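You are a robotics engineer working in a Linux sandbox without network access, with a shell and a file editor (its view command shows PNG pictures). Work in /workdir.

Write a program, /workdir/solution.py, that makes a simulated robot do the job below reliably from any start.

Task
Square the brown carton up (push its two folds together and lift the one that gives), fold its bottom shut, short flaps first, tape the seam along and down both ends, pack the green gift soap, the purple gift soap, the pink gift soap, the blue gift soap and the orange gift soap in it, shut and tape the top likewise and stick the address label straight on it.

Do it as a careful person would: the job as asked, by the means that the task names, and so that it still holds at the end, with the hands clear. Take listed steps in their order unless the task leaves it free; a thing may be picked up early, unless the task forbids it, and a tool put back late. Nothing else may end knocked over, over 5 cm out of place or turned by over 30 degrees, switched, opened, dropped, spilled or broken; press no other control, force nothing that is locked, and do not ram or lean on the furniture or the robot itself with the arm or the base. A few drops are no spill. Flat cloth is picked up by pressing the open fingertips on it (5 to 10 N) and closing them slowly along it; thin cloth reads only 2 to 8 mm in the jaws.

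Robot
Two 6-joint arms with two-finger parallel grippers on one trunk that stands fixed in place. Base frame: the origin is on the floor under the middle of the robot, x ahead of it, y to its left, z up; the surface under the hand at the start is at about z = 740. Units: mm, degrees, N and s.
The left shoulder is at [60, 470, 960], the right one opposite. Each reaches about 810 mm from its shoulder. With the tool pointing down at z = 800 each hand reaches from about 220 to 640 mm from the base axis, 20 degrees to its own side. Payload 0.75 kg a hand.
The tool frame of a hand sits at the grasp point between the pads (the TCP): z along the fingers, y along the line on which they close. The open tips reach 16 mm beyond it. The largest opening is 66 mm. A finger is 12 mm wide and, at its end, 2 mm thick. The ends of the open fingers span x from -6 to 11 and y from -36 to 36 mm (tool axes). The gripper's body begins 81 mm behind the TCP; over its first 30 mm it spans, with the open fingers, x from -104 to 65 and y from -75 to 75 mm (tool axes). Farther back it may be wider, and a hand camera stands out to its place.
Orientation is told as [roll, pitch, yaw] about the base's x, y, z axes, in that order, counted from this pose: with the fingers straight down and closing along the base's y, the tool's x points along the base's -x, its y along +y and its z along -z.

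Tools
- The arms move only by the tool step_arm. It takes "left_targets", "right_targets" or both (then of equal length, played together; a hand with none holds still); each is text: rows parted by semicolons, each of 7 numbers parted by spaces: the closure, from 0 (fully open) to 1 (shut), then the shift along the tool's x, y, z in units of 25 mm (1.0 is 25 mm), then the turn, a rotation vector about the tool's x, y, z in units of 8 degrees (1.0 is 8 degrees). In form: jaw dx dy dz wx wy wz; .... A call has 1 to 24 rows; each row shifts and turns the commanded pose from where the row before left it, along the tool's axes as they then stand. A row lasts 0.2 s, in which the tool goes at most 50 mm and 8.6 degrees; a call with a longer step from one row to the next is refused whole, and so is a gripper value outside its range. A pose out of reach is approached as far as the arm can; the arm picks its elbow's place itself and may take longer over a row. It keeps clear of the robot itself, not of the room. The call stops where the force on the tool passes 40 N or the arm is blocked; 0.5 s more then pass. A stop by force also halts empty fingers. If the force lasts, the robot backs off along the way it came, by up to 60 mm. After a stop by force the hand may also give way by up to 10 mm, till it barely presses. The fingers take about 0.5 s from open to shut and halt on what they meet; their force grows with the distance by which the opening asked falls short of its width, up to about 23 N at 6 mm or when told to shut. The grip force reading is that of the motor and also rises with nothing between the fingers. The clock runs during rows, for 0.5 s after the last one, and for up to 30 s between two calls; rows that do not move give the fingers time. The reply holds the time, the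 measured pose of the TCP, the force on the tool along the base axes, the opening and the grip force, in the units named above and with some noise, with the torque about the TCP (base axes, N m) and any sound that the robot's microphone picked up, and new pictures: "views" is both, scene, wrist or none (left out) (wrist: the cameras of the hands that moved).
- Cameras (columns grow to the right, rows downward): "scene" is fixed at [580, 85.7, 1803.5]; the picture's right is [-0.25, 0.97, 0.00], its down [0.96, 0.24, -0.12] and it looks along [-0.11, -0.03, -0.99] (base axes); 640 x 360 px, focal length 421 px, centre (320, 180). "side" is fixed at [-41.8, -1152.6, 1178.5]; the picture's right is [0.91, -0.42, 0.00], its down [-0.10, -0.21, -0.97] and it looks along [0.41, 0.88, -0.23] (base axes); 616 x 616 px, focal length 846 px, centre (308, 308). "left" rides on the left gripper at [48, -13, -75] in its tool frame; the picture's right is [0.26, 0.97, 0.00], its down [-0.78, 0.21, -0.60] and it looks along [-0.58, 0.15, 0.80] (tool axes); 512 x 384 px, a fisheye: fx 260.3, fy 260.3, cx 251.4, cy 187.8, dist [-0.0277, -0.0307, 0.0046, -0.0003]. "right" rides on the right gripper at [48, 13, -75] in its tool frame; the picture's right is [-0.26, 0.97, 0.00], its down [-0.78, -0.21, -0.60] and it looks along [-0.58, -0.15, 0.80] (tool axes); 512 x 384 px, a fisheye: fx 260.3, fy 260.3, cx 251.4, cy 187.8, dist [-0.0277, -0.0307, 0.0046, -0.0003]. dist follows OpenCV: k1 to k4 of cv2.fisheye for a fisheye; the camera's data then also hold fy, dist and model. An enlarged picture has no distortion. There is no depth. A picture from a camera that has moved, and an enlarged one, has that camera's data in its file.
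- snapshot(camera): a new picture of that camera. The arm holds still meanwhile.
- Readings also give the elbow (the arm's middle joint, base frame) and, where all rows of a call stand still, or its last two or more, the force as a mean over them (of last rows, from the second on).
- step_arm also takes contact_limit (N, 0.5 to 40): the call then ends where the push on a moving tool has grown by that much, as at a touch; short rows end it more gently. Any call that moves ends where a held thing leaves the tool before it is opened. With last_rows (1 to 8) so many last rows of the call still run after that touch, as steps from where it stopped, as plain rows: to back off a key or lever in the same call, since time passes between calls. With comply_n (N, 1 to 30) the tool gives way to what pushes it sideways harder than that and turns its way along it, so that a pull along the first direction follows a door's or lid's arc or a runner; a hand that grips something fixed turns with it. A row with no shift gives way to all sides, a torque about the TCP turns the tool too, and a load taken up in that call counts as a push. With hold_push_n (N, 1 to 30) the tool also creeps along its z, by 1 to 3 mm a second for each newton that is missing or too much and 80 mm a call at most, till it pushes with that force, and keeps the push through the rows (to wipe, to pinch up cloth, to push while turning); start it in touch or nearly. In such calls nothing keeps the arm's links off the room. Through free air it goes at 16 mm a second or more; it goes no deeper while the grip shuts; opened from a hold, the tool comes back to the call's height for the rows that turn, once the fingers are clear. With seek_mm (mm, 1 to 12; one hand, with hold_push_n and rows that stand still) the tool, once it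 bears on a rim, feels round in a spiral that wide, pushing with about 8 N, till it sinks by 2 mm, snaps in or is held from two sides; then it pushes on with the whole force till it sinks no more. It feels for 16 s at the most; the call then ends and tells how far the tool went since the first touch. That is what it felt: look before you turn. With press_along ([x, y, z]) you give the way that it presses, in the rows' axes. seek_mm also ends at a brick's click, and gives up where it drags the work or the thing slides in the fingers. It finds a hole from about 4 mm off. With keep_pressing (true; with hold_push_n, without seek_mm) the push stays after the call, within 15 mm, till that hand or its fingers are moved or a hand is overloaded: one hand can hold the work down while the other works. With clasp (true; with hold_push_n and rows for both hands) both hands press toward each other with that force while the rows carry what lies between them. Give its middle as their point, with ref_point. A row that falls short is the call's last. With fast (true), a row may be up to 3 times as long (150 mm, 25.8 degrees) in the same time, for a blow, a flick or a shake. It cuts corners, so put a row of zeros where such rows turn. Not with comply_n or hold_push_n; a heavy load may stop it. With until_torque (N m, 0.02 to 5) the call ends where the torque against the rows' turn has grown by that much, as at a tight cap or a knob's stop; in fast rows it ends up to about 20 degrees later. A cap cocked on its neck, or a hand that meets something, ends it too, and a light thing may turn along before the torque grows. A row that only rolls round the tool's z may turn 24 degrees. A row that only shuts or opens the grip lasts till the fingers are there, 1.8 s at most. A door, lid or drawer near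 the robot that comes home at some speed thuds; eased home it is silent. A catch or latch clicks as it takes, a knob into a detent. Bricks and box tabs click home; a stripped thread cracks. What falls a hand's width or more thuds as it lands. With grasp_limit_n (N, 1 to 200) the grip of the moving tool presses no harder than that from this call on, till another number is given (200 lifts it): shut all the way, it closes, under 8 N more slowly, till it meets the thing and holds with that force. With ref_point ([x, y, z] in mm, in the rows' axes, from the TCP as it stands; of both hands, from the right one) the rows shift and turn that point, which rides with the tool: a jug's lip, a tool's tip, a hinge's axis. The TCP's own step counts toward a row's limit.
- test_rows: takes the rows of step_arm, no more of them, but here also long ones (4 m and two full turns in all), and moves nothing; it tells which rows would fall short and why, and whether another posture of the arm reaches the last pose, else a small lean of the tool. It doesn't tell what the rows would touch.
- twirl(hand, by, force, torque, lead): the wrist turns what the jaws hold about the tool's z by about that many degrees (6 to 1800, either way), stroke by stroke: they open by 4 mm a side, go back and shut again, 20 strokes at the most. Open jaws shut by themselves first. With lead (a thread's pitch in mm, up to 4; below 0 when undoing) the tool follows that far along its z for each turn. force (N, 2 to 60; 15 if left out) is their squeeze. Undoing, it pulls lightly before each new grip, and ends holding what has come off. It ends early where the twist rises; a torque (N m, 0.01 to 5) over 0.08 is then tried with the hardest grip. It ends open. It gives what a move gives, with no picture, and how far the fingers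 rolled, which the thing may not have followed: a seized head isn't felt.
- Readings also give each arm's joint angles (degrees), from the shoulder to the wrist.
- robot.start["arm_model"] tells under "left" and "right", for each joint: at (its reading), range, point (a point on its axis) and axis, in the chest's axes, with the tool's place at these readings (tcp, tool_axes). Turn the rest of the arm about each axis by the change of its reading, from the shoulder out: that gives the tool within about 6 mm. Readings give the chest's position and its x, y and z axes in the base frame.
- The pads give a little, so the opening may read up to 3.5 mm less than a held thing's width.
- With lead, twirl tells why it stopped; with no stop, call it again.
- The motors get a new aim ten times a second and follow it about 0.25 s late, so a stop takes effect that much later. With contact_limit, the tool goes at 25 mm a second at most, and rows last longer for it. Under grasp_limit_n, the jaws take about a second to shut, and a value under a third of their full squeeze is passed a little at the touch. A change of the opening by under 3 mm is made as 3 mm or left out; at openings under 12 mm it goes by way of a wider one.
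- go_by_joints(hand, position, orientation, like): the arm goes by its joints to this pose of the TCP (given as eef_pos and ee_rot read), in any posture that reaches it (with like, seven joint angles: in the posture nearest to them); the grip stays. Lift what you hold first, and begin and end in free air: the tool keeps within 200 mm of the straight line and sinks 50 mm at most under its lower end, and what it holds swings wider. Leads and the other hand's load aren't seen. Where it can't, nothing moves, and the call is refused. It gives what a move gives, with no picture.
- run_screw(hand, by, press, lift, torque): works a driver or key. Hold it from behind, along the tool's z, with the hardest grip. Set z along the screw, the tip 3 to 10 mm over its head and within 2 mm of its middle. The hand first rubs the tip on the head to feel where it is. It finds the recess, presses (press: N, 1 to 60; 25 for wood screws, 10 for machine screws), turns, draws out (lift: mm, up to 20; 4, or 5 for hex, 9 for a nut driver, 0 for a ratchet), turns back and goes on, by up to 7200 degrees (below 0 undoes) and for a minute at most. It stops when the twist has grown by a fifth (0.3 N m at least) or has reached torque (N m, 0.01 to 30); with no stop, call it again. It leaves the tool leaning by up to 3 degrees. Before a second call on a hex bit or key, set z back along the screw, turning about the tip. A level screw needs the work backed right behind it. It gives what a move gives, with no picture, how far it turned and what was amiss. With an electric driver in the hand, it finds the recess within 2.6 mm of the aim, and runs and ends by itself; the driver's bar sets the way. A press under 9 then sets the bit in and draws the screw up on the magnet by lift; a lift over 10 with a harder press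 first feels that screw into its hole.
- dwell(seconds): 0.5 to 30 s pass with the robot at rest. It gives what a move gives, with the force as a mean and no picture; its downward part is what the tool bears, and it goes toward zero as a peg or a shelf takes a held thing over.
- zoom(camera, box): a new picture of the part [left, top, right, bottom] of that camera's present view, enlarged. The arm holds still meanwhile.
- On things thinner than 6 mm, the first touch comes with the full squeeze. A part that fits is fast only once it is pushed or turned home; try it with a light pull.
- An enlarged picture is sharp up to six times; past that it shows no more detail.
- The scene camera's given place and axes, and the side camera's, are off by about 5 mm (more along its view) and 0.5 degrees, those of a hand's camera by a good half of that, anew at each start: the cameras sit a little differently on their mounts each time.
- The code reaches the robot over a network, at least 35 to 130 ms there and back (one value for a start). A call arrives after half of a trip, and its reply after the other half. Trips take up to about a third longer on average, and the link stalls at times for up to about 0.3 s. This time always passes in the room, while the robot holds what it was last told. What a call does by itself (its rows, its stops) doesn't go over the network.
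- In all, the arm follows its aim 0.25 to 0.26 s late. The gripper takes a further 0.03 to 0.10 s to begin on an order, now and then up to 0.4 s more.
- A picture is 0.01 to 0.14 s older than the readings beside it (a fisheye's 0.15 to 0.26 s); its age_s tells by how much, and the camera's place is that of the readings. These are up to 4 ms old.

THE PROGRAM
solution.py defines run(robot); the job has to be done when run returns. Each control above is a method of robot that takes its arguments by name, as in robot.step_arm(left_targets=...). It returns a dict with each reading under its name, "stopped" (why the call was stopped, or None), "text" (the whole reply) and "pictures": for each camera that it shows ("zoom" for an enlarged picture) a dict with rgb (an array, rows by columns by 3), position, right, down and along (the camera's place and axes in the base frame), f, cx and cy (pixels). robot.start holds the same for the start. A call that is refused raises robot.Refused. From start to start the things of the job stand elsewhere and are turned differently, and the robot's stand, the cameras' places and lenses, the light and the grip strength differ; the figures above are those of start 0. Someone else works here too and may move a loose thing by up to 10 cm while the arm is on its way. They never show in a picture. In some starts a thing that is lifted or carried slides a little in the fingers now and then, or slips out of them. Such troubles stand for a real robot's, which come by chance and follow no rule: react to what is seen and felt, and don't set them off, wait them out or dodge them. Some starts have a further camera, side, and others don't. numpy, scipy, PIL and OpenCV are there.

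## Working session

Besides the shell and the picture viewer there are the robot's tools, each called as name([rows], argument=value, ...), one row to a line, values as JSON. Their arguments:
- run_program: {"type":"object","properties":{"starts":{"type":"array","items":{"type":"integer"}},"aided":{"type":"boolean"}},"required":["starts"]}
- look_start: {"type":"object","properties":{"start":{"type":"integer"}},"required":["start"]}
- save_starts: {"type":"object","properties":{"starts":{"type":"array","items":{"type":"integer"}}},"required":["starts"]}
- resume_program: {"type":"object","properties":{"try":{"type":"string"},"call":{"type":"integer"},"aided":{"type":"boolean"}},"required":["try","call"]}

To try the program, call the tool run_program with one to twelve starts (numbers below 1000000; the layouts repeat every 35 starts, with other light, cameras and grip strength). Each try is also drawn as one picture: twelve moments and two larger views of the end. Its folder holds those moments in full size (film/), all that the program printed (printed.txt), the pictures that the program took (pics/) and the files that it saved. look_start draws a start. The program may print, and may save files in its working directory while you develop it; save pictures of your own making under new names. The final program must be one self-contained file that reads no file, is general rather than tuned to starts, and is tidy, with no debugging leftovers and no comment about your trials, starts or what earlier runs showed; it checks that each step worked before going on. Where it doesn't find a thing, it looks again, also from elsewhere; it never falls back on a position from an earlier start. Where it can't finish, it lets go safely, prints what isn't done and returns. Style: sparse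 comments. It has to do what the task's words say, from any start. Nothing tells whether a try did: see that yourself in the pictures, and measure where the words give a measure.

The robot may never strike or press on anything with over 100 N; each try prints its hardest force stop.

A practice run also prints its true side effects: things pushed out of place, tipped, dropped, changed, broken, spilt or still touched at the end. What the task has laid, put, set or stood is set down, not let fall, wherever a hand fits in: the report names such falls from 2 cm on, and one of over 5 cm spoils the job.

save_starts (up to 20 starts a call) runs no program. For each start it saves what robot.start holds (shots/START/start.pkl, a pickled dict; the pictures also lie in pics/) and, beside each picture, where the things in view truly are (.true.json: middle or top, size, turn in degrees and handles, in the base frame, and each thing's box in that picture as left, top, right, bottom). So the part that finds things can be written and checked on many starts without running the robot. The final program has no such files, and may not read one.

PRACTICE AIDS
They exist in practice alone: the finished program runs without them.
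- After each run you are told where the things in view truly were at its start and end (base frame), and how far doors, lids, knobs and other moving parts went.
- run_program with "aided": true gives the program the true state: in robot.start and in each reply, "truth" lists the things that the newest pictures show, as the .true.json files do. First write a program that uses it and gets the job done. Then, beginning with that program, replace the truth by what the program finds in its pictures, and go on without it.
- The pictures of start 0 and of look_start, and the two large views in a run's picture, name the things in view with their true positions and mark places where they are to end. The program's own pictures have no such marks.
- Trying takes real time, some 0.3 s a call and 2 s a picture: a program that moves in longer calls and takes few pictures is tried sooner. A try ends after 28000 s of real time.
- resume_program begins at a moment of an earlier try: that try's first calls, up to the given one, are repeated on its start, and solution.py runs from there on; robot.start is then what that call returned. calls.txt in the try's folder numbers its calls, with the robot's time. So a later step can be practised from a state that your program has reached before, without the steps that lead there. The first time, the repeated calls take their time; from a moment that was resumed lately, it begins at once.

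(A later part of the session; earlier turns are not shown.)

```bash
cd /workdir && wc -l f/*.py && cat f/a_geo.py f/b_arm.py
```

```text
  141 f/a_geo.py
  413 f/b_arm.py
  153 f/c_pic.py
  156 f/d_fit.py
  107 f/e_see.py
  168 f/f_gun.py
  390 f/g_job.py
  304 f/h_job.py
   14 f/i_run.py
 1846 total
"""Square up a flat carton, shut and tape its bottom, pack five soaps, shut and tape its top, label it.

Units are mm, degrees, N and s. Places are those that the scene camera sees; each arm is tied to them
by showing that camera its fingertips.
"""
from contextlib import suppress
from itertools import product, zip_longest
from typing import NamedTuple

import cv2
import numpy as np
from scipy.optimize import least_squares, linear_sum_assignment
from scipy.spatial.transform import Rotation


class Trouble(Exception):
    """A step did not go as planned."""


# ---------------------------------------------------------------------------------------- geometry

def vec(*values):
    return np.array(values, float)


ZERO, UP = vec(0, 0, 0), vec(0, 0, 1)
TABLE = 740
FINGERS_DOWN = np.diag([-1.0, 1.0, -1.0])
norm = np.linalg.norm


def sin(angle):
    return np.sin(np.radians(angle))


def cos(angle):
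    return np.cos(np.radians(angle))


def tan(angle):
    return np.tan(np.radians(angle))


def atan(y, x):
    return np.degrees(np.arctan2(y, x))


def acos(value):
    return np.degrees(np.arccos(np.clip(value, -1, 1)))


def wrap(angle, period=360):
    return (angle + period / 2) % period - period / 2


def unit(vector):
    return vector / norm(vector)


def bearing(vector):
    return atan(vector[1], vector[0])


def heading(angle):
    return vec(cos(angle), sin(angle), 0)


def level(point, z):
    return vec(point[0], point[1], z)


def rot_y(angle):
    c, s = cos(angle), sin(angle)
    return np.array([[c, 0, s], [0, 1, 0], [-s, 0, c]])


def rot_z(angle):
    c, s = cos(angle), sin(angle)
    return np.array([[c, -s, 0], [s, c, 0], [0, 0, 1]])


def turn(axis, angle=1):
    return Rotation.from_rotvec(np.radians(axis * angle)).as_matrix()


def turn_between(first, second):
    return np.degrees(Rotation.from_matrix(first.T @ second).as_rotvec())


def aim(azimuth, dip, roll=0):
    """Tool axes with the fingers pointing toward `azimuth` and `dip` degrees below level."""
    return rot_z(azimuth) @ rot_y(90 + dip) @ rot_z(roll)


def frame(fingers, closing):
    z = unit(fingers)
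    y = unit(closing - z * (closing @ z))
    return np.column_stack([np.cross(y, z), y, z])


class Thing(NamedTuple):
    """Something that lies level, and the bearing of its length."""
    middle: np.ndarray
    angle: float

    def at(self, along, across, up=0):
        return self.middle + rot_z(self.angle) @ vec(along, across, up)

    def carrying(self, pose, goal):
        """Where a pose gets to that rides along as the thing is moved to `goal`."""
        twist = rot_z(wrap(goal.angle - self.angle, 180))
        return pose._replace(at=goal.middle + twist @ (pose.at - self.middle), rot=twist @ pose.rot)

    def ahead(self, points):
        return (points - self.middle) @ heading(self.angle)


class To(NamedTuple):
    """A waypoint of a hand's working point; what is None stays as it is."""
    at: np.ndarray = None
    rot: np.ndarray = None
    jaw: float = None
    push: np.ndarray = None

    def by(self, shift):
        return self._replace(at=self.at + shift)

    def pushing(self, force):
        return self._replace(push=force)

    def shut(self, jaw=1):
        return self._replace(jaw=jaw)

    def then(self, way):
        return To(*(old if new is None else new for old, new in zip(self, way)))

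    def toward(self, end, part):
        return To(self.at + (end.at - self.at) * part, self.rot @ turn(turn_between(self.rot, end.rot), part),
                  end.jaw, self.push + (end.push - self.push) * part)


# -------------------------------------------------------------------------------------------- arms

JOINT_RANGE = np.array([[-175, 175], [-104, 70], [2, 178], [-175, 175], [-105, 126], [-175, 175]], float)
STIFFNESS = vec(77, 477, 409, 18, 67, 19)           # N m / rad
SAG = vec(0, .11, .1, .6, .35, 0)                   # degrees / N m
STICTION = vec(.13, .29, .2, .18, .24, .13)         # degrees
STICTION_LOADED = vec(0, .055, .045, 0, 0, 0)       # degrees / N m
UPPER_ARM, FOREARM, HAND = vec(60, 0, 300), 300, 199.7
REACH = 558                                         # shoulder to wrist; farther out the joints bind
TIP = vec(0, 0, 16)
HAND_OUTLINE = np.array([(x, side * y, z) for side in (-1, 1) for x, y, z in (
    (0, 36, 16), (25, 75, -73), (-25, 75, -73), (25, 75, -98), (-25, 75, -98), (65, 25, -70),
    (-110, 25, -96), (-110, 25, -138), (-45, 35, -200), *((36, 35, -back) for back in range(125, 201, 15)))], float)
CLUTTER_TOP = 850


class Row(NamedTuple):
    """Joint angles that are wanted, and those that must be ordered to get them from soft joints."""
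    wanted: np.ndarray
    ordered: np.ndarray
    jaw: float
    push: np.ndarray
    slack: np.ndarray


def margin(q):
    return np.minimum(q - JOINT_RANGE[:, 0], JOINT_RANGE[:, 1] - q).min()


class Arm:
    def __init__(self, rig, name):
        self.rig, self.name = rig, name
        self.side = 1 if name == "right" else -1
        self.shoulder = vec(60, -470 * self.side, 960)
        self.zero = np.zeros(6)     # how far the joints truly stand from their readings
        self.bias = np.zeros(6)
        self.busy = False
        self.empty()
        self.read(rig.robot.start)
        self.rest(0)

    def empty(self):
        self.tip, self.load, self.held = TIP, 0, np.zeros((0, 3))

    def pose(self, q):
        tcp, rot, _ = self.forward(q)
        return To(tcp + rot @ self.tip, rot, self.row.jaw, self.row.push)

    @property
    def at(self):
        return self.pose(self.q).at

    @property
    def rot(self):
        return self.pose(self.q).rot

    @property
    def goal(self):
        return self.pose(self.row.wanted)

    @property
    def lag(self):
        return self.goal.at - self.at

    def read(self, reply):
        rot = Rotation.from_euler("xyz", reply[self.name + "_ee_rot"], True).as_matrix() @ FINGERS_DOWN
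        self.gap, self.force = reply[self.name + "_finger_gap"], reply[self.name + "_force"]
        self.q = np.delete(vec(*reply[self.name + "_joint angles"]), 2)
        for q in self.inverse(To(reply[self.name + "_eef_pos"] + rot @ self.tip, rot)):
            finer = wrap(q + self.zero)
            if abs(finer[4]) > 8 and np.abs(finer - self.q).max() < 5:
                self.q = finer

    def rest(self, jaw):
        self.row, self.synced = Row(self.q, self.q, jaw, ZERO, np.zeros(6)), False

    def forward(self, q):
        """The TCP, the tool's axes, and a point and an axis for each joint."""
        s, q = self.side, q + self.zero
        waist = rot_z(s * q[0])
        forearm = waist @ rot_y(q[1] + q[2])
        rolled = forearm @ rot_z(s * q[3])
        rot = rolled @ rot_y(q[4]) @ rot_z(s * q[5])
        shoulder = self.shoulder
        elbow = shoulder + waist @ rot_y(q[1]) @ UPPER_ARM
        wrist = elbow + FOREARM * forearm[:, 2]
        points = np.array([shoulder, shoulder, elbow, wrist, wrist, wrist])
        axes = np.array([s * UP, waist[:, 1], waist[:, 1], s * forearm[:, 2], rolled[:, 1], s * rot[:, 2]])
        return wrist + HAND * rot[:, 2], rot, (points, axes)

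    def wrist(self, pose):
        return pose.at - pose.rot @ (self.tip + HAND * UP) - self.shoulder

    def eased(self, pose):
        """The pose, with the hand leant back about its working point as far as the arm's reach asks."""
        wrist, point = self.wrist(pose), pose.at - self.shoulder
        if norm(wrist) <= REACH:
            return pose
        hand, distance = norm(point - wrist), norm(point)
        lean = (acos(unit(point - wrist) @ unit(point))
                - acos((hand ** 2 + distance ** 2 - REACH ** 2) / (2 * hand * distance)))
        return pose._replace(rot=turn(unit(np.cross(wrist, point)), -min(lean, 35)) @ pose.rot)

    def inverse(self, pose):
        """The joint angles for a pose, with the wrist bent either way."""
        wrist, upper, crank = self.wrist(pose), norm(UPPER_ARM), atan(UPPER_ARM[0], UPPER_ARM[2])
        span = norm(wrist)
        if span > upper + FOREARM - 1:
            return []
        waist = bearing(wrist)
        lean = acos(wrist[2] / span) - acos((upper ** 2 + span ** 2 - FOREARM ** 2) / (2 * upper * span))
        bend = acos((span ** 2 - upper ** 2 - FOREARM ** 2) / (2 * upper * FOREARM))
        w = (rot_z(waist) @ rot_y(lean + bend)).T @ pose.rot
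        return [wrap(vec(self.side * waist, lean - crank, bend + crank, self.side * atan(s * w[1, 2], s * w[0, 2]),
                         s * acos(w[2, 2]), self.side * atan(s * w[2, 1], -s * w[2, 0])) - self.zero) for s in (1, -1)]

    def track(self, poses, q):
        """Joint angles along poses, going on from q without regard to the joints' ranges."""
        path = []
        for pose in poses:
            steps = [wrap(other - q) for other in self.inverse(self.eased(pose))]
            if not steps:
                raise Trouble(f"the {self.name} hand cannot reach {pose.at.round()}")
            q = q + min(steps, key=lambda step: np.abs(step).max())
            path.append(q)

    def postures(self, poses):
        """For each way to bend the wrist: its least margin along poses, and its angles at the first."""
        poses = [pose.pushing(ZERO) for pose in poses]
        fine = poses[:1] + [a.toward(b, t) for a, b in zip(poses, poses[1:]) for t in (.25, .5, .75, 1)]
        if any(not self.inverse(self.eased(pose)) for pose in fine):
            return []
        paths = [self.track(fine, q) for q in self.inverse(self.eased(poses[0]))]
        return [(min(min(margin(q), 2 * abs(q[4])) for q in path), path[0]) for path in paths]

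    def jacobian(self, q):
        tcp, rot, (points, axes) = self.forward(q)
        return np.cross(axes, tcp + rot @ self.tip - points).T / 1000

    def gravity(self, q):
        tcp, rot, (points, axes) = self.forward(q)
        shoulder, elbow, wrist = points[1:4]
        masses = ((1, .8, shoulder + .8 * (elbow - shoulder)), (2, 1.1, (elbow + wrist) / 2),
                  (5, 1.1, wrist + 90 * rot[:, 2]), (5, self.load, tcp + 60 * rot[:, 2]))
        return sum(9.81e-3 * kg * np.cross(centre - points, axes)[:, 2] * (np.arange(6) <= last)
                   for last, kg, centre in masses)

    def rows(self, steps):
        """Turn (angles, jaw, push) steps into rows that make up for sag, friction and the push."""
        last, rows = self.row, []
        for q, jaw, push in steps:
            if margin(q) < -8 or np.abs(q - last.wanted).max() > 60:
                raise Trouble(f"the {self.name} wrist cannot turn that way")
            q = np.clip(q, *JOINT_RANGE.T)
            slack, weight = np.clip(last.slack + (q - last.wanted) / .04, -1, 1), self.gravity(q)
            ordered = (q + self.bias - SAG * weight + (STICTION + STICTION_LOADED * np.abs(weight)) * slack
                       + np.degrees(self.jacobian(q).T @ push / STIFFNESS))
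            count = self.count(last.ordered, ordered, 48, 8.4)
            rows += [Row(q, part, jaw, push, slack) for part in np.linspace(last.ordered, ordered, count + 1)[1:]]
            last = rows[-1]
        return rows

    def count(self, first, last, shift, angle):
        """How many rows a move by the joints needs to keep each within a shift and a turn."""
        parts = 1 + int(np.abs(last - first).max() / 10)
        poses = [self.forward(q - self.zero) for q in np.linspace(first, last, parts + 1)]
        return 1 + int(parts * max(max(norm(b[0] - a[0]) / shift, norm(turn_between(a[1], b[1])) / angle)
                                   for a, b in zip(poses, poses[1:])))

    def spell(self, rows):
        poses = [self.forward(row.ordered - self.zero) for row in [self.row] + rows]
        return ";".join(" ".join(f"{value:.5f}" for value in (
            row.jaw, *a[1].T @ (b[0] - a[0]) / 25, *turn_between(a[1], b[1]) / 8))
            for row, a, b in zip(rows, poses, poses[1:]))

    def sweep(self, postures, speed):
        steps, last = [], self.row.wanted
        for q in postures:
            count = max(self.count(last, q, speed * .2, 7.8), int(np.abs(q - last).max() / 14) + 1)
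            steps += [(part, self.row.jaw, ZERO) for part in np.linspace(last, q, count + 1)[1:]]
            last = q
        return steps

    def jump(self, wanted, ordered):
        tcp, rot, _ = self.forward(ordered - self.zero)
        self.rig.call("go_by_joints", hand=self.name, position=tcp.tolist(),
                      orientation=Rotation.from_matrix(rot @ FINGERS_DOWN).as_euler("xyz", True).tolist(),
                      like=np.insert(ordered, 2, 0).tolist())
        self.row, self.synced = self.row._replace(wanted=wanted, ordered=ordered), True

    def sync(self):
        """After a stop the robot's aim is only roughly known, and rows count from it."""
        if not self.synced:
            self.jump(self.row.wanted, self.row.ordered)

    def outline(self, q):
        tcp, rot, _ = self.forward(q)
        return tcp + np.vstack([HAND_OUTLINE, self.held]) @ rot.T

    def first_allowed(self, poses):
        """The first of some near poses that the robot does not find too close to its own deck."""
        for pose in map(self.goal.then, poses):
            row = self.rows([(self.track([pose], self.row.wanted)[0], pose.jaw, pose.push)])[-1]
            if "fall short" not in self.rig.call("test_rows", **{self.name + "_targets": self.spell([row])})["text"]:
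                break
        return pose

    def is_free(self, q):
        points = self.outline(q)
        other = self.rig.left if self is self.rig.right else self.rig.right
        elbow, wrist = other.forward(other.q)[2][0][2:4]
        links = np.vstack([np.linspace(elbow, wrist, 5), other.outline(other.q)])
        return (points[:, 2] > self.rig.floor(points)).all() and norm(points[:, None] - links, axis=2).min() > 55

    def route(self, goal):
        """Postures that lead to `goal`, raised at the shoulder just enough to pass over everything."""
        for lifts in sorted(product(range(0, 73, 8), repeat=2), key=lambda pair: sum(pair) + max(pair) / 2):
            vias = [np.maximum(q - vec(0, lift, 0, 0, 0, 0), np.minimum(q, JOINT_RANGE[:, 0] + 25))
                    for q, lift in zip((self.row.wanted, goal), lifts)]
            if all(map(self.is_free, vias)) and all(map(self.is_free, np.linspace(*vias, 30))):
                return vias + [goal]
        raise Trouble(f"the {self.name} arm has no free way")

    def glide(self, postures, speed=220):
        """Go through postures by the joints. Rows cannot pass a straight wrist, so that is jumped over."""
        self.bias, pending, last = np.zeros(6), [], self.row.wanted
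        self.sync()
        for q in postures:
            if last[4] * q[4] < 0:
                before, after = (last + (q - last) * np.clip((abs(last[4]) + d) / abs(q - last)[4], 0, 1)
                                 for d in (-14, 14))
                self.rig.play({self: self.sweep(pending + [before], speed)})
                self.jump(after, after)
                pending = []
            pending.append(q)
            last = q
        self.rig.play({self: self.sweep(pending, speed)})

    def posture(self, *poses):
        """The joint angles for the first pose that serve the later ones best."""
        choices = [(least, q) for least, q in self.postures(poses) if least > 0]
        if not choices:
            raise Trouble(f"the {self.name} hand cannot reach {poses[0].at.round()} and on")
        return max(choices, key=lambda c: min(c[0], 25) - np.abs(c[1] - self.q).max() / 50 + 4 * (c[1][4] > 0))[1]

    def travel(self, *poses):
        if poses[0].jaw is not None:
            self.row = self.row._replace(jaw=poses[0].jaw)
        self.glide(self.route(self.posture(*poses)))

    def approach(self, start, *later, back=UP * 70):
        self.travel(start.by(back), start, *later)
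        self.go(start)

    def move(self, *way, **options):
        self.rig.move({self: way}, **options)

    def shift(self, *shifts, **options):
        start = self.goal.at
        self.move(*(To(start + total, push=ZERO) for total in np.cumsum(shifts, axis=0)), **options)

    def go(self, *way, **options):
        self.move(*way, **options)
        self.rig.trim(self)

    def grip(self, jaw, rows=3, **options):
        self.rig.play({self: [(self.row.wanted, jaw, self.row.push)] * rows}, **options)

    def lower(self, goal):
        """Go down in short moves, so that what is in the way is noticed before it is pressed hard."""
        start = self.goal
        for part in np.linspace(0, 1, int(norm(goal.at - start.at) / 8) + 2)[1:]:
            height = self.at[2]
            self.move(start.toward(start.then(goal), part), speed=25)
            if self.lag[2] < -4.5 and height - self.at[2] < 3:
                raise Trouble(f"something is in the {self.name} hand's way")

    def feel(self, reach, step=1.5):
        """Creep down until more than the joints' friction holds the hand back; give the height at which it rests."""
        start, forces = self.goal.at, []
        for depth in np.arange(step, reach + 2 * step, step):
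            self.move(To(start - UP * depth), speed=20)
            if len(forces) > 2 and self.force[2] > 1.2 * np.median(forces) + 4:
                return self.at[2]
            forces.append(self.force[2])
        raise Trouble(f"the {self.name} hand felt nothing")

    def press(self, force):
        """Bear on what the hand touches, with every joint's friction taken up the way that it pushes."""
        self.row = self.row._replace(wanted=self.q, slack=np.clip(self.jacobian(self.q).T @ force / .3, -1, 1))
        self.move(To(push=force), To())

    def hold_down(self, pose, force):
        self.move(pose.pushing(-force / 3 * UP), speed=30)
        self.press(-force * UP)

    def relax(self):
        self.row = self.row._replace(slack=-self.row.slack)
        self.move(To(push=ZERO), To())

    def let_go(self):
        """Set down what is still held, except the sticky label, and draw back."""
        with suppress(Trouble):
            if self.row.push.any():
                self.relax()
            if self.load and self.gap > 1:
                self.feel(self.at[2] - TABLE, 4)
        self.tip, self.load, self.busy = TIP, 0, False
        with suppress(Trouble):
            if self.gap > 1 and not len(self.held):
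                self.grip(max(.75 - self.gap / 66, 0), grasp_limit_n=200)
            if self.at[2] < 1000:
                self.shift(-40 * self.rot[:, 2], UP * 80)


class Rig:
    """Both arms, and the room that they have to keep clear of."""

    def __init__(self, robot):
        self.robot, self.sounds = robot, []
        self.left, self.right = self.arms = Arm(self, "left"), Arm(self, "right")
        self.card, self.carton = Thing(vec(540, 0, TABLE), 0), None

    def floor(self, points):
        """How high a travelling hand must stay over these places."""
        floor = np.clip(TABLE + 1.6 * (self.card.ahead(points) + 40), CLUTTER_TOP, 1040)
        if self.carton is not None:
            floor = np.maximum(floor, self.carton.roof(points))
        return floor

    def call(self, tool, **options):
        try:
            reply = getattr(self.robot, tool)(**options)
        except self.robot.Refused as refusal:
            raise Trouble(f"{tool} was refused: {refusal}") from None
        for line in reply["text"].splitlines():
            if line.startswith("heard:"):
                self.sounds += line[6:].replace(",", " ").split()
        for arm in self.arms if "left_eef_pos" in reply else ():
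            arm.read(reply)
            if reply["stopped"]:
                arm.rest(arm.row.jaw)
            if arm.name + " hand out of reach" in reply["text"]:
                arm.synced = False
        if reply["stopped"]:
            raise Trouble(reply["stopped"])
        return reply

    def play(self, paths, **options):
        paths = {arm: arm.rows(steps) for arm, steps in paths.items()}
        count = max(map(len, paths.values()))
        for first in range(0, count, 24):
            targets = {}
            for arm, rows in paths.items():
                rows = (rows + rows[-1:] * count)[first:min(first + 24, count)]
                targets[arm.name + "_targets"], arm.row = arm.spell(rows), rows[-1]
            self.call("step_arm", views="none", **targets, **options)

    def move(self, ways, speed=100, spin=38, **options):
        """Take the hands through their waypoints on straight lines, in step with each other."""
        now, poses = {arm: arm.goal for arm in ways}, {arm: [] for arm in ways}
        for stage in zip_longest(*ways.values(), fillvalue=To()):
            legs = {arm: (now[arm], now[arm].then(way)) for arm, way in zip(ways, stage)}
            count = int(np.ceil(max(max(5 * norm(b.at - a.at) / speed, 5 * norm(turn_between(a.rot, b.rot)) / spin,
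                                        norm(b.push - a.push) / 3, 1) for a, b in legs.values())))
            for arm, (start, end) in legs.items():
                poses[arm] += [start.toward(end, (i + 1) / count) for i in range(count)]
                now[arm] = end
        self.play({arm: [(q, pose.jaw, pose.push) for q, pose in zip(arm.track(path, arm.row.wanted), path)]
                   for arm, path in poses.items()}, **options)

    def trim(self, *arms):
        """Work off what is left of the hands' lag in free air."""
        for _ in range(2):
            arms = [arm for arm in arms if norm(arm.lag) > 1]
            for arm in arms:
                error, slack = arm.row.wanted - arm.q, arm.row.slack
                off = np.abs(error) > .05
                arm.bias = np.clip(arm.bias + .7 * error * off * (np.abs(slack) > .99), -.35, .35)
                arm.row = arm.row._replace(slack=np.where(off, np.sign(error), slack))
            if arms:
                self.move({arm: [To()] * 2 for arm in arms})

    def follow(self, ways, tolerance=5, tries=3, most=12):
        """Like move, against a resistance: the push grows with the lag, up to `most` each way."""
        for stage in zip(*ways.values()):
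            for _ in range(tries):
                steps = {}
                for arm, way in zip(ways, stage):
                    jacobian = arm.jacobian(arm.q)
                    give, axes = np.linalg.eigh(1000 * (jacobian / STIFFNESS) @ jacobian.T)
                    push = axes.T @ arm.row.push + .7 * np.minimum(1 / give, 1.2) * (axes.T @ arm.lag)
                    steps[arm] = [way.pushing(axes @ np.clip(push, -most, most))]
                self.move(steps, speed=60)
                if all(norm(arm.lag) < tolerance for arm in ways):
                    break

    def wait(self, seconds):
        self.call("dwell", seconds=seconds)

    def tuck(self, *arms):
        """Fold arms away, out of the scene camera's sight and each other's way."""
        routes = {}
        for arm in arms or [arm for arm in self.arms if not arm.busy]:
            goal = np.r_[-50, -45, 122, arm.row.wanted[3:]]
            if np.abs(goal - arm.row.wanted).max() > 1:
                arm.sync()
                arm.bias, routes[arm] = np.zeros(6), arm.sweep(arm.route(goal), speed=235)
        if routes:
            self.play(routes)
```

```bash
cd /workdir && cat f/f_gun.py
```

```text
# ------------------------------------------------------------------------------------ the tape gun

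GUN_IN_HAND = frame(vec(cos(41.5), 0, -sin(41.5)), vec(0, -1, 0))
GUN_GRIP, ROLLER = vec(44, 0, -11), vec(231, -34, 0)        # from the middle of the handle
GUN_FACES = np.array(prism([(-60, -10.5), (69, -10.5), (69, 10.5), (-60, 10.5)], -15, 15)
                     + prism([(128 + 53 * cos(angle), 27 + 53 * sin(angle)) for angle in range(0, 360, 30)], -24, 24)
                     + [[(72, -14, -29), (240, -34, -29), (163, 43, -29), (72, 43, -29)]])
GUN_CARRY = vec(10, 0, 90, 0, 60, -60)
FIRST_END, SEAM, LAST_END = -1, 0, 1
TOUCHING, CLEAR = 12, 28


class Gun:
    """The tape gun in a hand, whose working point is the roller.

    Its long lever makes it nod in the jaws and pries them open; the camera and their gap tell how far.
    The roller has to lie flat, so the gun is brought into reach mostly by turning it in the plane that it
    rolls on. It is kept off the upright, where the hand is too stiff.
    """

    # For each face: the place that is hardest to reach; tilt, lean and swing at ease and when stretched; pushes.
    FACES = {FIRST_END: (-10, (-51, 0, -1), (-47, 16, -4), (5, 7, 8)),
             SEAM: (-99, (-22, 1, -1), (-16, 6, -10), (5, 7, 8)),
             LAST_END: (-12, (61, 0, 2), (54, 14, 5), (6.5, 8, 9))}

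    def __init__(self, arm, eye, box):
        self.arm, self.eye, self.box, self.sounds = arm, eye, box, arm.rig.sounds
        self.snug, self.angles = arm.gap, {}
        self.believe(np.zeros(5))
        for face in self.FACES:
            self.choose_angles(face)

    def believe(self, state):
        """The state is the turn about the tool's y and z, how far the handle has slid out, and a level shift."""
        self.state, self.axes = state, rot_z(state[1]) @ rot_y(state[0]) @ GUN_IN_HAND
        self.arm.tip = self.axes @ (ROLLER - GUN_GRIP - UP * state[2]) + state[3:] @ self.arm.rot[:2]

    def pried(self):
        return 8.3 * np.sqrt(max(self.arm.gap - self.snug - .15, 0))

    def see(self, face):
        """Find the gun in the hand; give how far the roller is beside the seam's line."""
        def shape(states):
            axes = rot @ Rotation.from_euler("yz", states[:, :2], True).as_matrix() @ GUN_IN_HAND
            grip = tcp - axes[..., 2] * states[:, 2:3] + states[:, 3:] @ np.eye(2, 3)
            return np.einsum("sij,qkj->sqki", axes, GUN_FACES - GUN_GRIP) + grip[:, None, None]

        tcp, rot, _ = self.arm.forward(self.arm.q)
        nod, pry, slide = self.state[:3]
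        pry, doubt = (pry, 2) if face else (self.pried() / 3, self.pried() / 3 + 2)
        edges = Edges(self.eye.close_up(tcp + rot @ self.arm.tip / 4, 360), tcp)
        fits = [edges.fit(shape, vec(nod, pry, slide + more, 0, 0), vec(15, doubt, .7 * more, 4, 4), vec(2, 2, 1, 1, 1))
                for more in (0, 16)]
        state, score = fits[int(fits[1][1] > 1.3 * fits[0][1])]
        if score < .22 or not 15 < self.arm.gap < 30:
            raise Trouble("the gun slipped")
        self.believe(state)
        return abs((self.arm.at - self.box.top) @ self.box.n)

    def pose(self, at, tilt, lean, swing):
        u = self.box.u
        down, back = -UP * cos(tilt) - u * sin(tilt), -u * cos(tilt) + UP * sin(tilt)
        rot = rot_z(swing) @ turn(u, -lean) @ np.column_stack([down, back, np.cross(down, back)])
        return To(at, rot @ self.axes.T, 1, ZERO)

    def on(self, face, along, off=None, push=0):
        """The roller's axle `off` from a face, or as far from it as it is now."""
        box = self.box
        at, out = (box.at(face * (LONG + 2), 0, along), face * box.u) if face else (box.at(along, 0, 0), UP)
        if off is None:
            off = (self.arm.at - at) @ out
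            if abs(off - TOUCHING) > 22:
                raise Trouble("the roller has missed the carton")
        return self.pose(at + out * off, *self.angles[face]).pushing(-push * out)

    def choose_angles(self, face):
        along, easy, stretched, _ = self.FACES[face]
        for angles in np.linspace(easy, stretched, 17):
            self.angles[face] = angles + vec(0, 0, abs(face) * np.clip(self.box.corner - 90, -2, 2))
            if norm(self.arm.wrist(self.on(face, along, TOUCHING))) < REACH:
                break

    def roll(self, *way):
        for waypoint in way:
            self.arm.move(waypoint, speed=25, spin=15)
            if norm(self.arm.lag) > 28:
                raise Trouble("the roller is caught")

    def gauge(self, face):
        if face:
            self.believe(np.r_[self.state[0], face * self.pried(), self.state[2:]])

    def lift(self, face, along):
        self.arm.move(self.on(face, along, CLEAR)._replace(rot=None))
        self.gauge(face)
        self.arm.go(self.on(face, along, CLEAR))

    def land(self, face, along, most):
        """Once down, the roller does not slide sideways, so it is lifted to be set right."""
        arm = self.arm
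        for _ in range(3):
            if self.see(face) < 7 and arm.row.push.any():
                return
            self.choose_angles(face)
            self.lift(face, along)
            self.roll(self.on(face, along, TOUCHING))
            push = most / 2
            for share in (.75, 1, 1, 1, 1):
                arm.move(self.on(face, along, push=push), To(), speed=25, spin=15)
                self.gauge(face)
                if not face or self.pried() < 7:
                    push = most * share

    def stroke(self, face, first, last, rips):
        """Roll along a face, harder each time, until the tape has been heard to unroll that often."""
        for count, push in enumerate(self.FACES[face][-1]):
            if count:
                self.lift(face, last)
                self.arm.move(self.on(face, first, CLEAR), speed=60)
            self.sounds.clear()
            self.land(face, first, push)
            self.roll(*(self.on(face, along, push=norm(self.arm.row.push)) for along in ((first + last) / 2, last)))
            if self.sounds.count("rip") >= rips:
                return True
        return False

    def carry(self, *way):
        """To the first of these poses, with the gun hanging free and the wrist bent down."""
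        choices = self.arm.postures(way)
        if not choices:
            raise Trouble(f"the gun cannot reach {way[0].at.round()} and on")
        self.arm.glide([GUN_CARRY, choices[0][1]])

    def bring(self):
        self.carry(self.on(SEAM, -160, 60), self.on(FIRST_END, -40, CLEAR), self.on(LAST_END, -55, CLEAR))
        self.arm.move(self.pose(self.box.at(-150, 0, 0), *self.angles[FIRST_END] + vec(12, 0, 0)),
                      self.on(FIRST_END, -46, CLEAR))
        self.see(FIRST_END)
        if self.state[2] > 10:
            raise Trouble("the gun hangs by the fingertips")

    def over_first_edge(self):
        self.arm.move(self.on(FIRST_END, 0, CLEAR - 6), self.on(FIRST_END, CLEAR + 6, CLEAR - 8),
                      self.on(SEAM, -99, CLEAR + 4), speed=60)

    def over_last_edge(self):
        self.arm.move(self.on(SEAM, 102, CLEAR + 4))
        self.see(SEAM)
        self.choose_angles(LAST_END)
        self.arm.move(self.pose(self.box.at(118, 0, CLEAR), 25, 4, 0), self.on(LAST_END, 12, CLEAR),
                      self.on(LAST_END, -12, CLEAR), speed=60)

    def cut(self):
        """Tip the blade into the tape, and take the gun off the wall."""
        arm, pressing = self.arm, self.arm.goal
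        self.sounds.clear()
        for tilt in (44, 39, 34):
            if "snap" not in self.sounds:
                self.roll(self.pose(pressing.at, tilt, *self.angles[LAST_END][1:]).pushing(pressing.push))
        arm.shift(self.box.u * 30, speed=30)

    def leave(self):
        """Up by the shoulder alone, as the friction of a stretched elbow would pass for a collision."""
        arm, above = self.arm, self.box.at(0, 0, 90)
        arm.glide([arm.row.wanted - vec(0, max(above[2] - arm.at[2], 0) / 10, 0, 0, 0, 0)], speed=70)
        arm.move(self.pose(above, 0, 5, 0), speed=70, spin=25)
```

```bash
cd /workdir && cat f/g_job.py
```

```text
# ----------------------------------------------------------------------------------------- the job

TRIES = 4


class Job:
    def __init__(self, robot):
        self.rig = Rig(robot)
        self.eye = Eye(self.rig)
        self.left, self.right = self.rig.arms
        self.carton = self.ledge = self.pinch = None

    def steps(self):
        return [("find the things", self.survey), ("square the carton", self.square),
                ("stand it bottom up", self.stand_up), ("fold the bottom's short flaps", self.fold_short_flaps),
                ("fold the bottom's long flaps", self.fold_long_flaps), ("tape the bottom", self.tape),
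                ("turn the carton over", self.turn_over), ("move it to the soaps", lambda: self.drag(self.packing_place, 90)),
                ("spread its flaps", self.splay),
                *((f"pack the {colour} soap", lambda colour=colour: self.pack(colour)) for colour in WRAPPERS),
                ("move it back", lambda: self.drag(self.taping_place, self.taping_angle)), ("fold the top", self.fold_top),
                ("tape the top", self.tape), ("stick the label on", self.stick_label)]

    def attempt(self, step):
        """After trouble: let go, see how the carton has been left, and try again."""
        for failures in range(TRIES):
            try:
                if failures and self.carton:
                    self.look(*self.possible_states(), corner=12, flaps=28)
                return step()
            except Trouble:
                for arm in self.rig.arms:
                    arm.let_go()
                if failures == TRIES - 1:
                    raise

    def possible_states(self):
        box = self.carton
        if box.stance == LYING:
            return [box, *(Carton(LYING, box.top, box.angle, corner) for corner in (2, 25, 50, 75, 95)),
                    Carton(ON_FLAPS, self.taping_place, self.taping_angle)]
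        rolled = [Carton(stance, self.turning_place, 90) for stance in (ON_END, STANDING) if stance != box.stance]
        return [box, *rolled, *(box.folded(short, short, long, long) for short, long in (
            (0, 0), (45, -15), (90, 0), (85, 52), (90, 90)))]

    def look(self, *expected, **freedom):
        """Find the carton in one of the expected states; `freedom` tells how far its folds may differ."""
        def fits(edges):
            for guess in expected:
                for start, shift, swing in ((guess, 20, 10), (guess.fitted(edges, 130, 35)[0], 8, 4)):
                    carton, score = start.fitted(edges, shift, swing, **freedom)
                    yield score * np.interp(norm(carton.top - guess.top), (15, 45), (1, .82)), carton

        def finder(picture):
            score, carton = max(fits(Edges(picture, expected[0].middle)), key=lambda fit: fit[0])
            return carton if score > .28 else None

        expected = expected or [self.carton]
        self.rig.carton = expected[0]
        self.rig.tuck()
        self.carton = self.rig.carton = self.eye.find("the carton", finder, expected[0].middle, 480)
        return self.carton

    def survey(self):
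        for arm in self.rig.arms:
            drawn_in = arm.q + vec(0, -12, 12, 0, 0, 0)
            arm.jump(drawn_in, drawn_in)
        self.rig.tuck()
        self.eye.survey()
        self.label = self.find_label(vec(390, -420, LABEL_TOP), 200)
        self.soaps = self.find_soaps()
        self.right_bound = self.label.at(80, 198)[1]
        self.left_bound = self.soap_corners()[:, 1].min()
        self.look(Carton(LYING, (420, (self.right_bound + self.left_bound) / 2 + 60), 0, 2))
        self.edge, self.rig.card = find_bounds(self.eye.overview(), self.carton)
        self.gun_home = self.find_gun()
        ahead, beside_gun = max(self.edge + 102, 385), self.right_bound + 215
        before_card = np.clip(self.rig.card.middle[0] - 220, max(self.edge + 102, 366), ahead)
        self.taping_place = vec(before_card, max(self.right_bound + 137, -105), TABLE)
        self.taping_angle = bearing(self.taping_place - self.right.shoulder)
        self.turning_place = vec(ahead, max(beside_gun, min(35, self.left_bound - 205)), TABLE)
        self.packing_place = vec(ahead, min(max(beside_gun, 35), self.left_bound - 98), TABLE)

    def soap_corners(self):
        return np.array([soap.at(a, b) for soap in self.soaps.values() for a in (-39, 39) for b in (-25, 25)])

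    def find_label(self, near, span, angle=0):
        return self.eye.find("the label", lambda picture: find_label(picture, near, span, angle), near, 2 * span + 120)

    def find_gun(self):
        near = self.label.at(50, 120, -40)
        return self.eye.find("the tape gun", lambda picture: find_gun(picture, near), near, 380)

    def find_soaps(self):
        """All the soaps, by the colours of their wrappers."""
        def finder(picture):
            soaps = find_soaps(picture, near, 310)
            return len(soaps) == len(WRAPPERS) and (soaps, picture)

        near = vec(490, 350, SOAP_TOP)
        soaps, picture = self.eye.find("one of the soaps", finder, near, 620)
        likenesses = np.array([likeness(picture, soap) for soap in soaps])
        if likenesses.max(axis=1).min() < .1:
            picture = self.eye.from_hand(np.mean([soap.middle for soap in soaps], axis=0))
            likenesses += [likeness(picture, soap) for soap in soaps]
        _, order = linear_sum_assignment(-likenesses.T)
        return {colour: soaps[index] for colour, index in zip(WRAPPERS, order)}

    # ------------------------------------------------------------------------------------ squaring

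    def square(self):
        if self.carton.corner > 72:
            return
        for _ in range(3):
            flat, goal = self.carton, self.squaring_place()
            if flat.corner > 20 or max(norm(flat.at(u, 0, 0) - goal.at(u, 0, 0)) for u in (-260, 110)) < 7:
                break
            self.slide(flat, goal)
            self.look(goal)
        self.pin()
        flat = self.look()
        self.lift_fold(flat)
        if self.look(Carton(LYING, flat.top, flat.angle, 88), flat, corner=20).corner < 72:
            raise Trouble("the carton is not square")

    def squaring_place(self):
        """As clear as may be of the card, the robot's deck, the tape board and the soaps."""
        def crowding(flat):
            along, across = ((soaps - flat.top) @ axis for axis in (flat.u, flat.n))
            gaps = (-2 * (card.ahead(flat.corners).max() + 3),
                    flat.at(-22, -121, 0)[0] - max(330, self.edge + 16),
                    flat.at(-271, -91, 0)[1] - self.right_bound - 24,
                    along[np.abs(across) < 150].min(initial=160) / 2 - 80)
            return -np.minimum(gaps, 0).sum()

        card, soaps = self.rig.card, self.soap_corners()
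        return min((Carton(LYING, (x, self.right_bound + y), angle, 2) for angle in (0, card.angle / 2, card.angle)
                    for x in np.arange(max(470, self.edge + 140), 415, -2) for y in (300, 295, 305, 310)), key=crowding)

    def slide(self, flat, goal):
        """Move the flat carton with a fingertip of each hand pressed on it."""
        def pose(arm, part):
            along = 85 if arm is self.left else -225
            at = flat.at(along, across, 12) * (1 - part) + goal.at(along, across, 12) * part
            return To(at, aim(bearing(at - arm.shoulder), 77), 1)

        across, parts = np.clip(390 - flat.top[0], -35, 35), np.linspace(0, 1, 6)
        for arm in self.rig.arms:
            arm.approach(pose(arm, 0).by(UP * 12), pose(arm, 1), back=UP * 100)
        self.rig.move({arm: [pose(arm, 0).pushing(-6 * UP)] for arm in self.rig.arms}, speed=20)
        self.rig.move({arm: [pose(arm, part) for part in parts[1:]] for arm in self.rig.arms}, speed=40)
        for _ in range(2):
            self.rig.move({arm: [To(arm.goal.at + level(pose(arm, 1).at - arm.at, 0)), To()] for arm in self.rig.arms})
        self.rig.move({arm: [To(arm.at + UP * 8, push=ZERO), To(arm.at + UP * 110)] for arm in self.rig.arms}, speed=70)

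    def pin(self):
        """Hold the lowest wall down by the narrow ledge of its flap that the flap above leaves bare."""
        flat, arm, ledge = self.carton, self.left, self.ledge
        force = 2 * flat.n - 13 * UP

        def pose(across, z, push=ZERO):
            """As flat as the deck allows, or the rising flaps would meet the hand."""
            return arm.first_allowed(To(level(flat.at(-22, across, 0), z), aim(flat.angle, dip, 90), 1, push)
                                     for dip in (41, 43, 44.5, 46, 47, 48, 50, 54, 60))

        arm.travel(*(To(flat.at(-22, across, up), aim(flat.angle, 46, 90), 1) for across, up in ((-115, 150), (-125, 0))))
        if ledge is None:
            arm.go(pose(-100, TABLE + 23))
            ledge = arm.feel(22) - 8
            arm.shift(UP * 12, speed=40)
        arm.go(pose(-126, ledge + 18), speed=60)
        arm.go(pose(-125, ledge + 3), speed=20)
        pressing = pose(-116, ledge, force).pushing(ZERO)
        arm.move(pose(-120, ledge + 3), pressing.by(UP * 3), pressing.by(3 * flat.n - 1.5 * UP), speed=15, spin=10)
        arm.press(force)
        if not -2.4 < arm.at[2] - ledge < 3:
            raise Trouble("the finger missed the ledge")
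        arm.busy, self.ledge = True, ledge

    def lift_fold(self, flat):
        """Hook a finger under the far fold and take it over, well past upright, as it springs back."""
        arm, other = self.right, self.left
        arm.tip = vec(0, -33, 16)

        def pose(along, up, dip=60):
            return To(flat.at(along, -91, up), frame(aim(flat.angle + 88, dip)[:, 2], UP), 0)

        def over(angle):
            radius, dip = np.interp(angle, (85, 120), (146, 130)), np.interp(angle, (90, 135), (60, 46))
            return pose(-110 - radius * cos(angle), 2 + radius * sin(angle), dip)

        arm.approach(pose(-271, 18), over(90), over(140), back=UP * 120)
        for along in (-271, -279, -264):
            arm.go(pose(along, 18), speed=30)
            height, pinning = arm.feel(26) - TABLE + 1.5, other.force[2]
            if height < 9:
                break
            arm.move(pose(along, 22), speed=30)
        else:
            raise Trouble("there is no bare table beside the carton")
        arm.go(pose(along, height + 4), pose(along, height), speed=15)
        arm.move(pose(-255, height), To(push=3 * flat.u), speed=15)
        for angle in np.linspace(12, 138, 10):
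            arm.move(over(angle - 7), over(angle), speed=40)
            if other.force[2] < pinning - 10:
                raise Trouble("the carton has slipped from under the finger")
        self.rig.wait(12)
        arm.move(*(over(angle).pushing(ZERO) for angle in np.arange(128, 75, -10)), speed=70)
        arm.shift(UP * 70 - flat.u * 20)
        other.shift(UP * 25 - flat.n * 4, UP * 80 - flat.n * 30)
        arm.empty()
        other.busy = False

    def stand_up(self):
        """Take the lying carton by its upper flap and stand it at the taping place, bottom up."""
        tube, arm = self.carton, self.left
        if tube.stance != LYING:
            return
        goal = Carton(ON_FLAPS, self.taping_place, self.taping_angle)
        arm.tip = ZERO
        grip = To(level(tube.middle, TABLE + 152) + tube.u * 55 - tube.n * 98, aim(tube.angle - 22, 0, 90), 0)
        carried = [tube.tumbled(tube.middle + (goal.top - tube.middle) * t ** 2,
                                rot_z((goal.angle - tube.angle) * t ** 2) @ turn(tube.u, 90 * t), 24)(grip).shut()
                   for t in np.linspace(0, 1, 13)]
        back = -grip.rot[:, 2]
        arm.approach(grip.by(back * 50 + UP * 26), grip, *carried, back=UP * 60)
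        arm.go(grip.by(back * 28 + UP * 22), grip.by(back * 12 + UP * 4), grip, speed=50)
        arm.grip(1, rows=5)
        if not 1 < arm.gap < 8:
            raise Trouble("the flap is not in the jaws")
        arm.load = .09
        arm.go(*carried)
        arm.move(carried[-1].by(-UP * 24), speed=20)
        arm.empty()
        arm.grip(.4)
        arm.shift(UP * 75)
        self.look(goal, corner=12, flaps=6)

    # ------------------------------------------------------------------------- folding the bottom

    def fold_short_flaps(self):
        """Both at once, so that the light carton stays put, and far past level, as they spring back."""
        box = self.carton
        across = max(20, (norm((box.top - self.right.shoulder)[:2]) - 500) / 3)

        def pose(arm, angle, off=3):
            inward, length = arm.side * box.u, np.interp(angle, (40, 100, 150), (52, 44, 40))
            at = box.at(-arm.side * 111, across, -6) + flap_point(inward, angle, length, off)
            if arm is self.right:
                slant = tan(15) * box.n + tan(np.interp(angle, (0, 80, 150), (3, 8, 0))) * inward
            else:
                slant = tan(10) * box.n + tan(np.interp(angle, (0, 90, 150), (25, 20, 2))) * inward
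            return To(at, frame(slant - UP, box.u), 1)

        angles = np.linspace(0, 150, 11)
        for arm in self.rig.arms:
            arm.approach(pose(arm, 0, 30), pose(arm, 60), pose(arm, 150), back=UP * 55 - box.u * arm.side * 20)
        self.rig.follow({arm: [pose(arm, angle) for angle in angles] for arm in self.rig.arms})
        self.rig.wait(6)
        self.rig.move({arm: [pose(arm, angle).pushing(ZERO) for angle in (140, 120, 100, 80, 60)]
                       + [pose(arm, 60).by(UP * 80 - box.u * arm.side * 15)] for arm in self.rig.arms})
        if self.look(box.folded(90, 90, 0, 0), corner=6, flaps=(40, 40, 8, 8)).flaps[:2].min() < 50:
            raise Trouble("a short flap stands up")

    def on_long_flap(self, arm, angle, along=20, off=3):
        box, length = self.carton, np.interp(angle, (30, 85), (58, 48))
        at = box.at(along, -arm.side * SHORT, -2) + flap_point(arm.side * box.n, angle, length, off)
        return To(at, aim(box.angle + (30 if arm is self.right else 225), 38), 1)

    def fold_long_flaps(self):
        box, pose = self.carton, self.on_long_flap
        for arm in self.rig.arms:
            arm.approach(pose(arm, 0, off=25), pose(arm, 85), back=UP * 70 - arm.side * (box.n + box.u) * 20)
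        self.rig.follow({arm: [pose(arm, angle) for angle in np.linspace(-5, 85, 9)[1:]] for arm in self.rig.arms})
        self.leave_long_flaps()

    def leave_long_flaps(self):
        """After a while, so that they take a set."""
        box, pose = self.carton, self.on_long_flap
        self.rig.wait(5)
        self.rig.move({arm: [pose(arm, angle).pushing(ZERO) for angle in (80, 60, 40)]
                       + [pose(arm, 40).by(UP * 55 - arm.side * (box.n + box.u) * 25)] for arm in self.rig.arms})
        if self.look(box.folded(85, 85, 52, 52), flaps=(0, 0, 25, 25)).flaps[2:].min() < 35:
            raise Trouble("a long flap stands up")

    def brace(self):
        """Where the left hand holds the shut carton, beside the seam."""
        return To(self.carton.at(10, 58, 0), aim(self.carton.angle + 215, 48), 1)

    # -------------------------------------------------------------------------------------- taping

    def tape(self):
        """What one strip has left bare gets another strip over it."""
        ends = set()
        for _ in range(3):
            lying = self.find_gun()
            self.hold_shut()
            gun = self.take_gun(lying)
            try:
                self.run_tape(gun, ends)
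            finally:
                self.put_gun(gun)
            box = self.look(self.carton.folded(90, 90, 90, 90))
            if len(ends) == 2 and taped_part(self.eye.close_up(box.top, 300), box) > .93:
                return
        raise Trouble("the tape does not cover the seam and its ends")

    def hold_shut(self):
        box, arm = self.carton, self.left

        def pose(up):
            return To(box.at(92, 0, up), aim(box.angle - 90, 48), 0)

        arm.approach(pose(70), pose(0), back=UP * 20)
        self.rig.follow({arm: [pose(up) for up in (45, 30, 15, 5)]}, tries=2)
        arm.hold_down(pose(0), 18)
        arm.busy = True
        if arm.at[2] > box.top[2] + 14:
            raise Trouble("the flaps do not go down")

    def take_gun(self, gun):
        """A light grip lets the gun's head sink until its handle bears on the hand; then the grip tightens."""
        arm = self.right
        arm.tip = ZERO
        off_feeder = np.clip(112 - (gun.at(44, 0) - self.label.at(44, 0))[1], 6, 16)
        grip = To(gun.at(44, 0, -7), turn(heading(gun.angle), -off_feeder) @ aim(gun.angle, 72, 180), .4)
        arm.approach(grip.by(UP * 70), grip, back=UP * 70)
        seen = refined(self.eye.glance(arm), gun, HANDLE, 12, 3)
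        if not seen:
            raise Trouble("the gun's handle is not under the hand")
        grip, gun = gun.carrying(grip, seen), seen
        arm.go(grip.by(UP * 43), speed=50)
        arm.lower(grip)
        self.rig.trim(arm)
        arm.grip(1, rows=8, grasp_limit_n=12)
        if not 15 < arm.gap < 34:
            raise Trouble("the gun's handle is not in the jaws")
        arm.load = .4
        arm.move(*(To(gun.at(226 - 182 * cos(angle), 0, 182 * sin(angle) - 7)) for angle in (12, 24, 36)), speed=60)
        arm.shift(UP * 15, speed=60)
        arm.grip(1, rows=5, grasp_limit_n=200)
        arm.shift(UP * 80)
        if not 15 < arm.gap < 27:
            raise Trouble("the gun slipped")
        arm.busy = True
        return Gun(arm, self.eye, self.carton)

    def run_tape(self, gun, ends):
        """Up one end, along the seam and down the other end; `ends` gathers those that have taken the tape."""
        box, other, brace = self.carton, self.left, self.brace()
        gun.bring()
        if gun.stroke(FIRST_END, -46, -2, 0 if FIRST_END in ends else 2):
            ends.add(FIRST_END)
        gun.over_first_edge()
        if not gun.stroke(SEAM, -99, 30, 4):
            raise Trouble("the tape does not stick to the flaps")
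        other.move(To(push=ZERO), To(box.at(105, 20, 45)), To(jaw=1))
        other.glide([other.posture(brace.by(box.u * 40 + box.n * 12 + UP * 45), brace)])
        other.go(brace.by(UP * 20))
        other.hold_down(brace, 19)
        gun.stroke(SEAM, 30, 102, 2)
        gun.over_last_edge()
        if gun.stroke(LAST_END, -12, -60, 0 if LAST_END in ends else 2):
            ends.add(LAST_END)
        gun.cut()

    def put_gun(self, gun):
        arm, other, home = self.right, self.left, self.gun_home

        def pose(angle):
            return To(home.at(220 - 180 * cos(angle), 12, 182 * sin(angle) - 8), aim(home.angle, 72, 180))

        if arm.gap < 15:
            raise Trouble("the gun slipped")
        other.shift(UP * 40, UP * 60)
        other.busy = False
        self.rig.tuck(other)
        gun.leave()
        arm.tip = ZERO
        gun.carry(pose(0).by(UP * 220), pose(0))
        arm.go(pose(31).by(UP * 25))
        arm.move(pose(31), pose(27), speed=30)
        arm.grip(1, grasp_limit_n=9)
        arm.load = .2
        arm.move(*map(pose, (21, 14, 7, 0)), speed=30)
        arm.load = 0
        arm.grip(.45, rows=4, grasp_limit_n=200)
        arm.shift(UP * 30 - arm.rot[:, 2] * 60, UP * 80)
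        arm.empty()
        arm.busy = False
```

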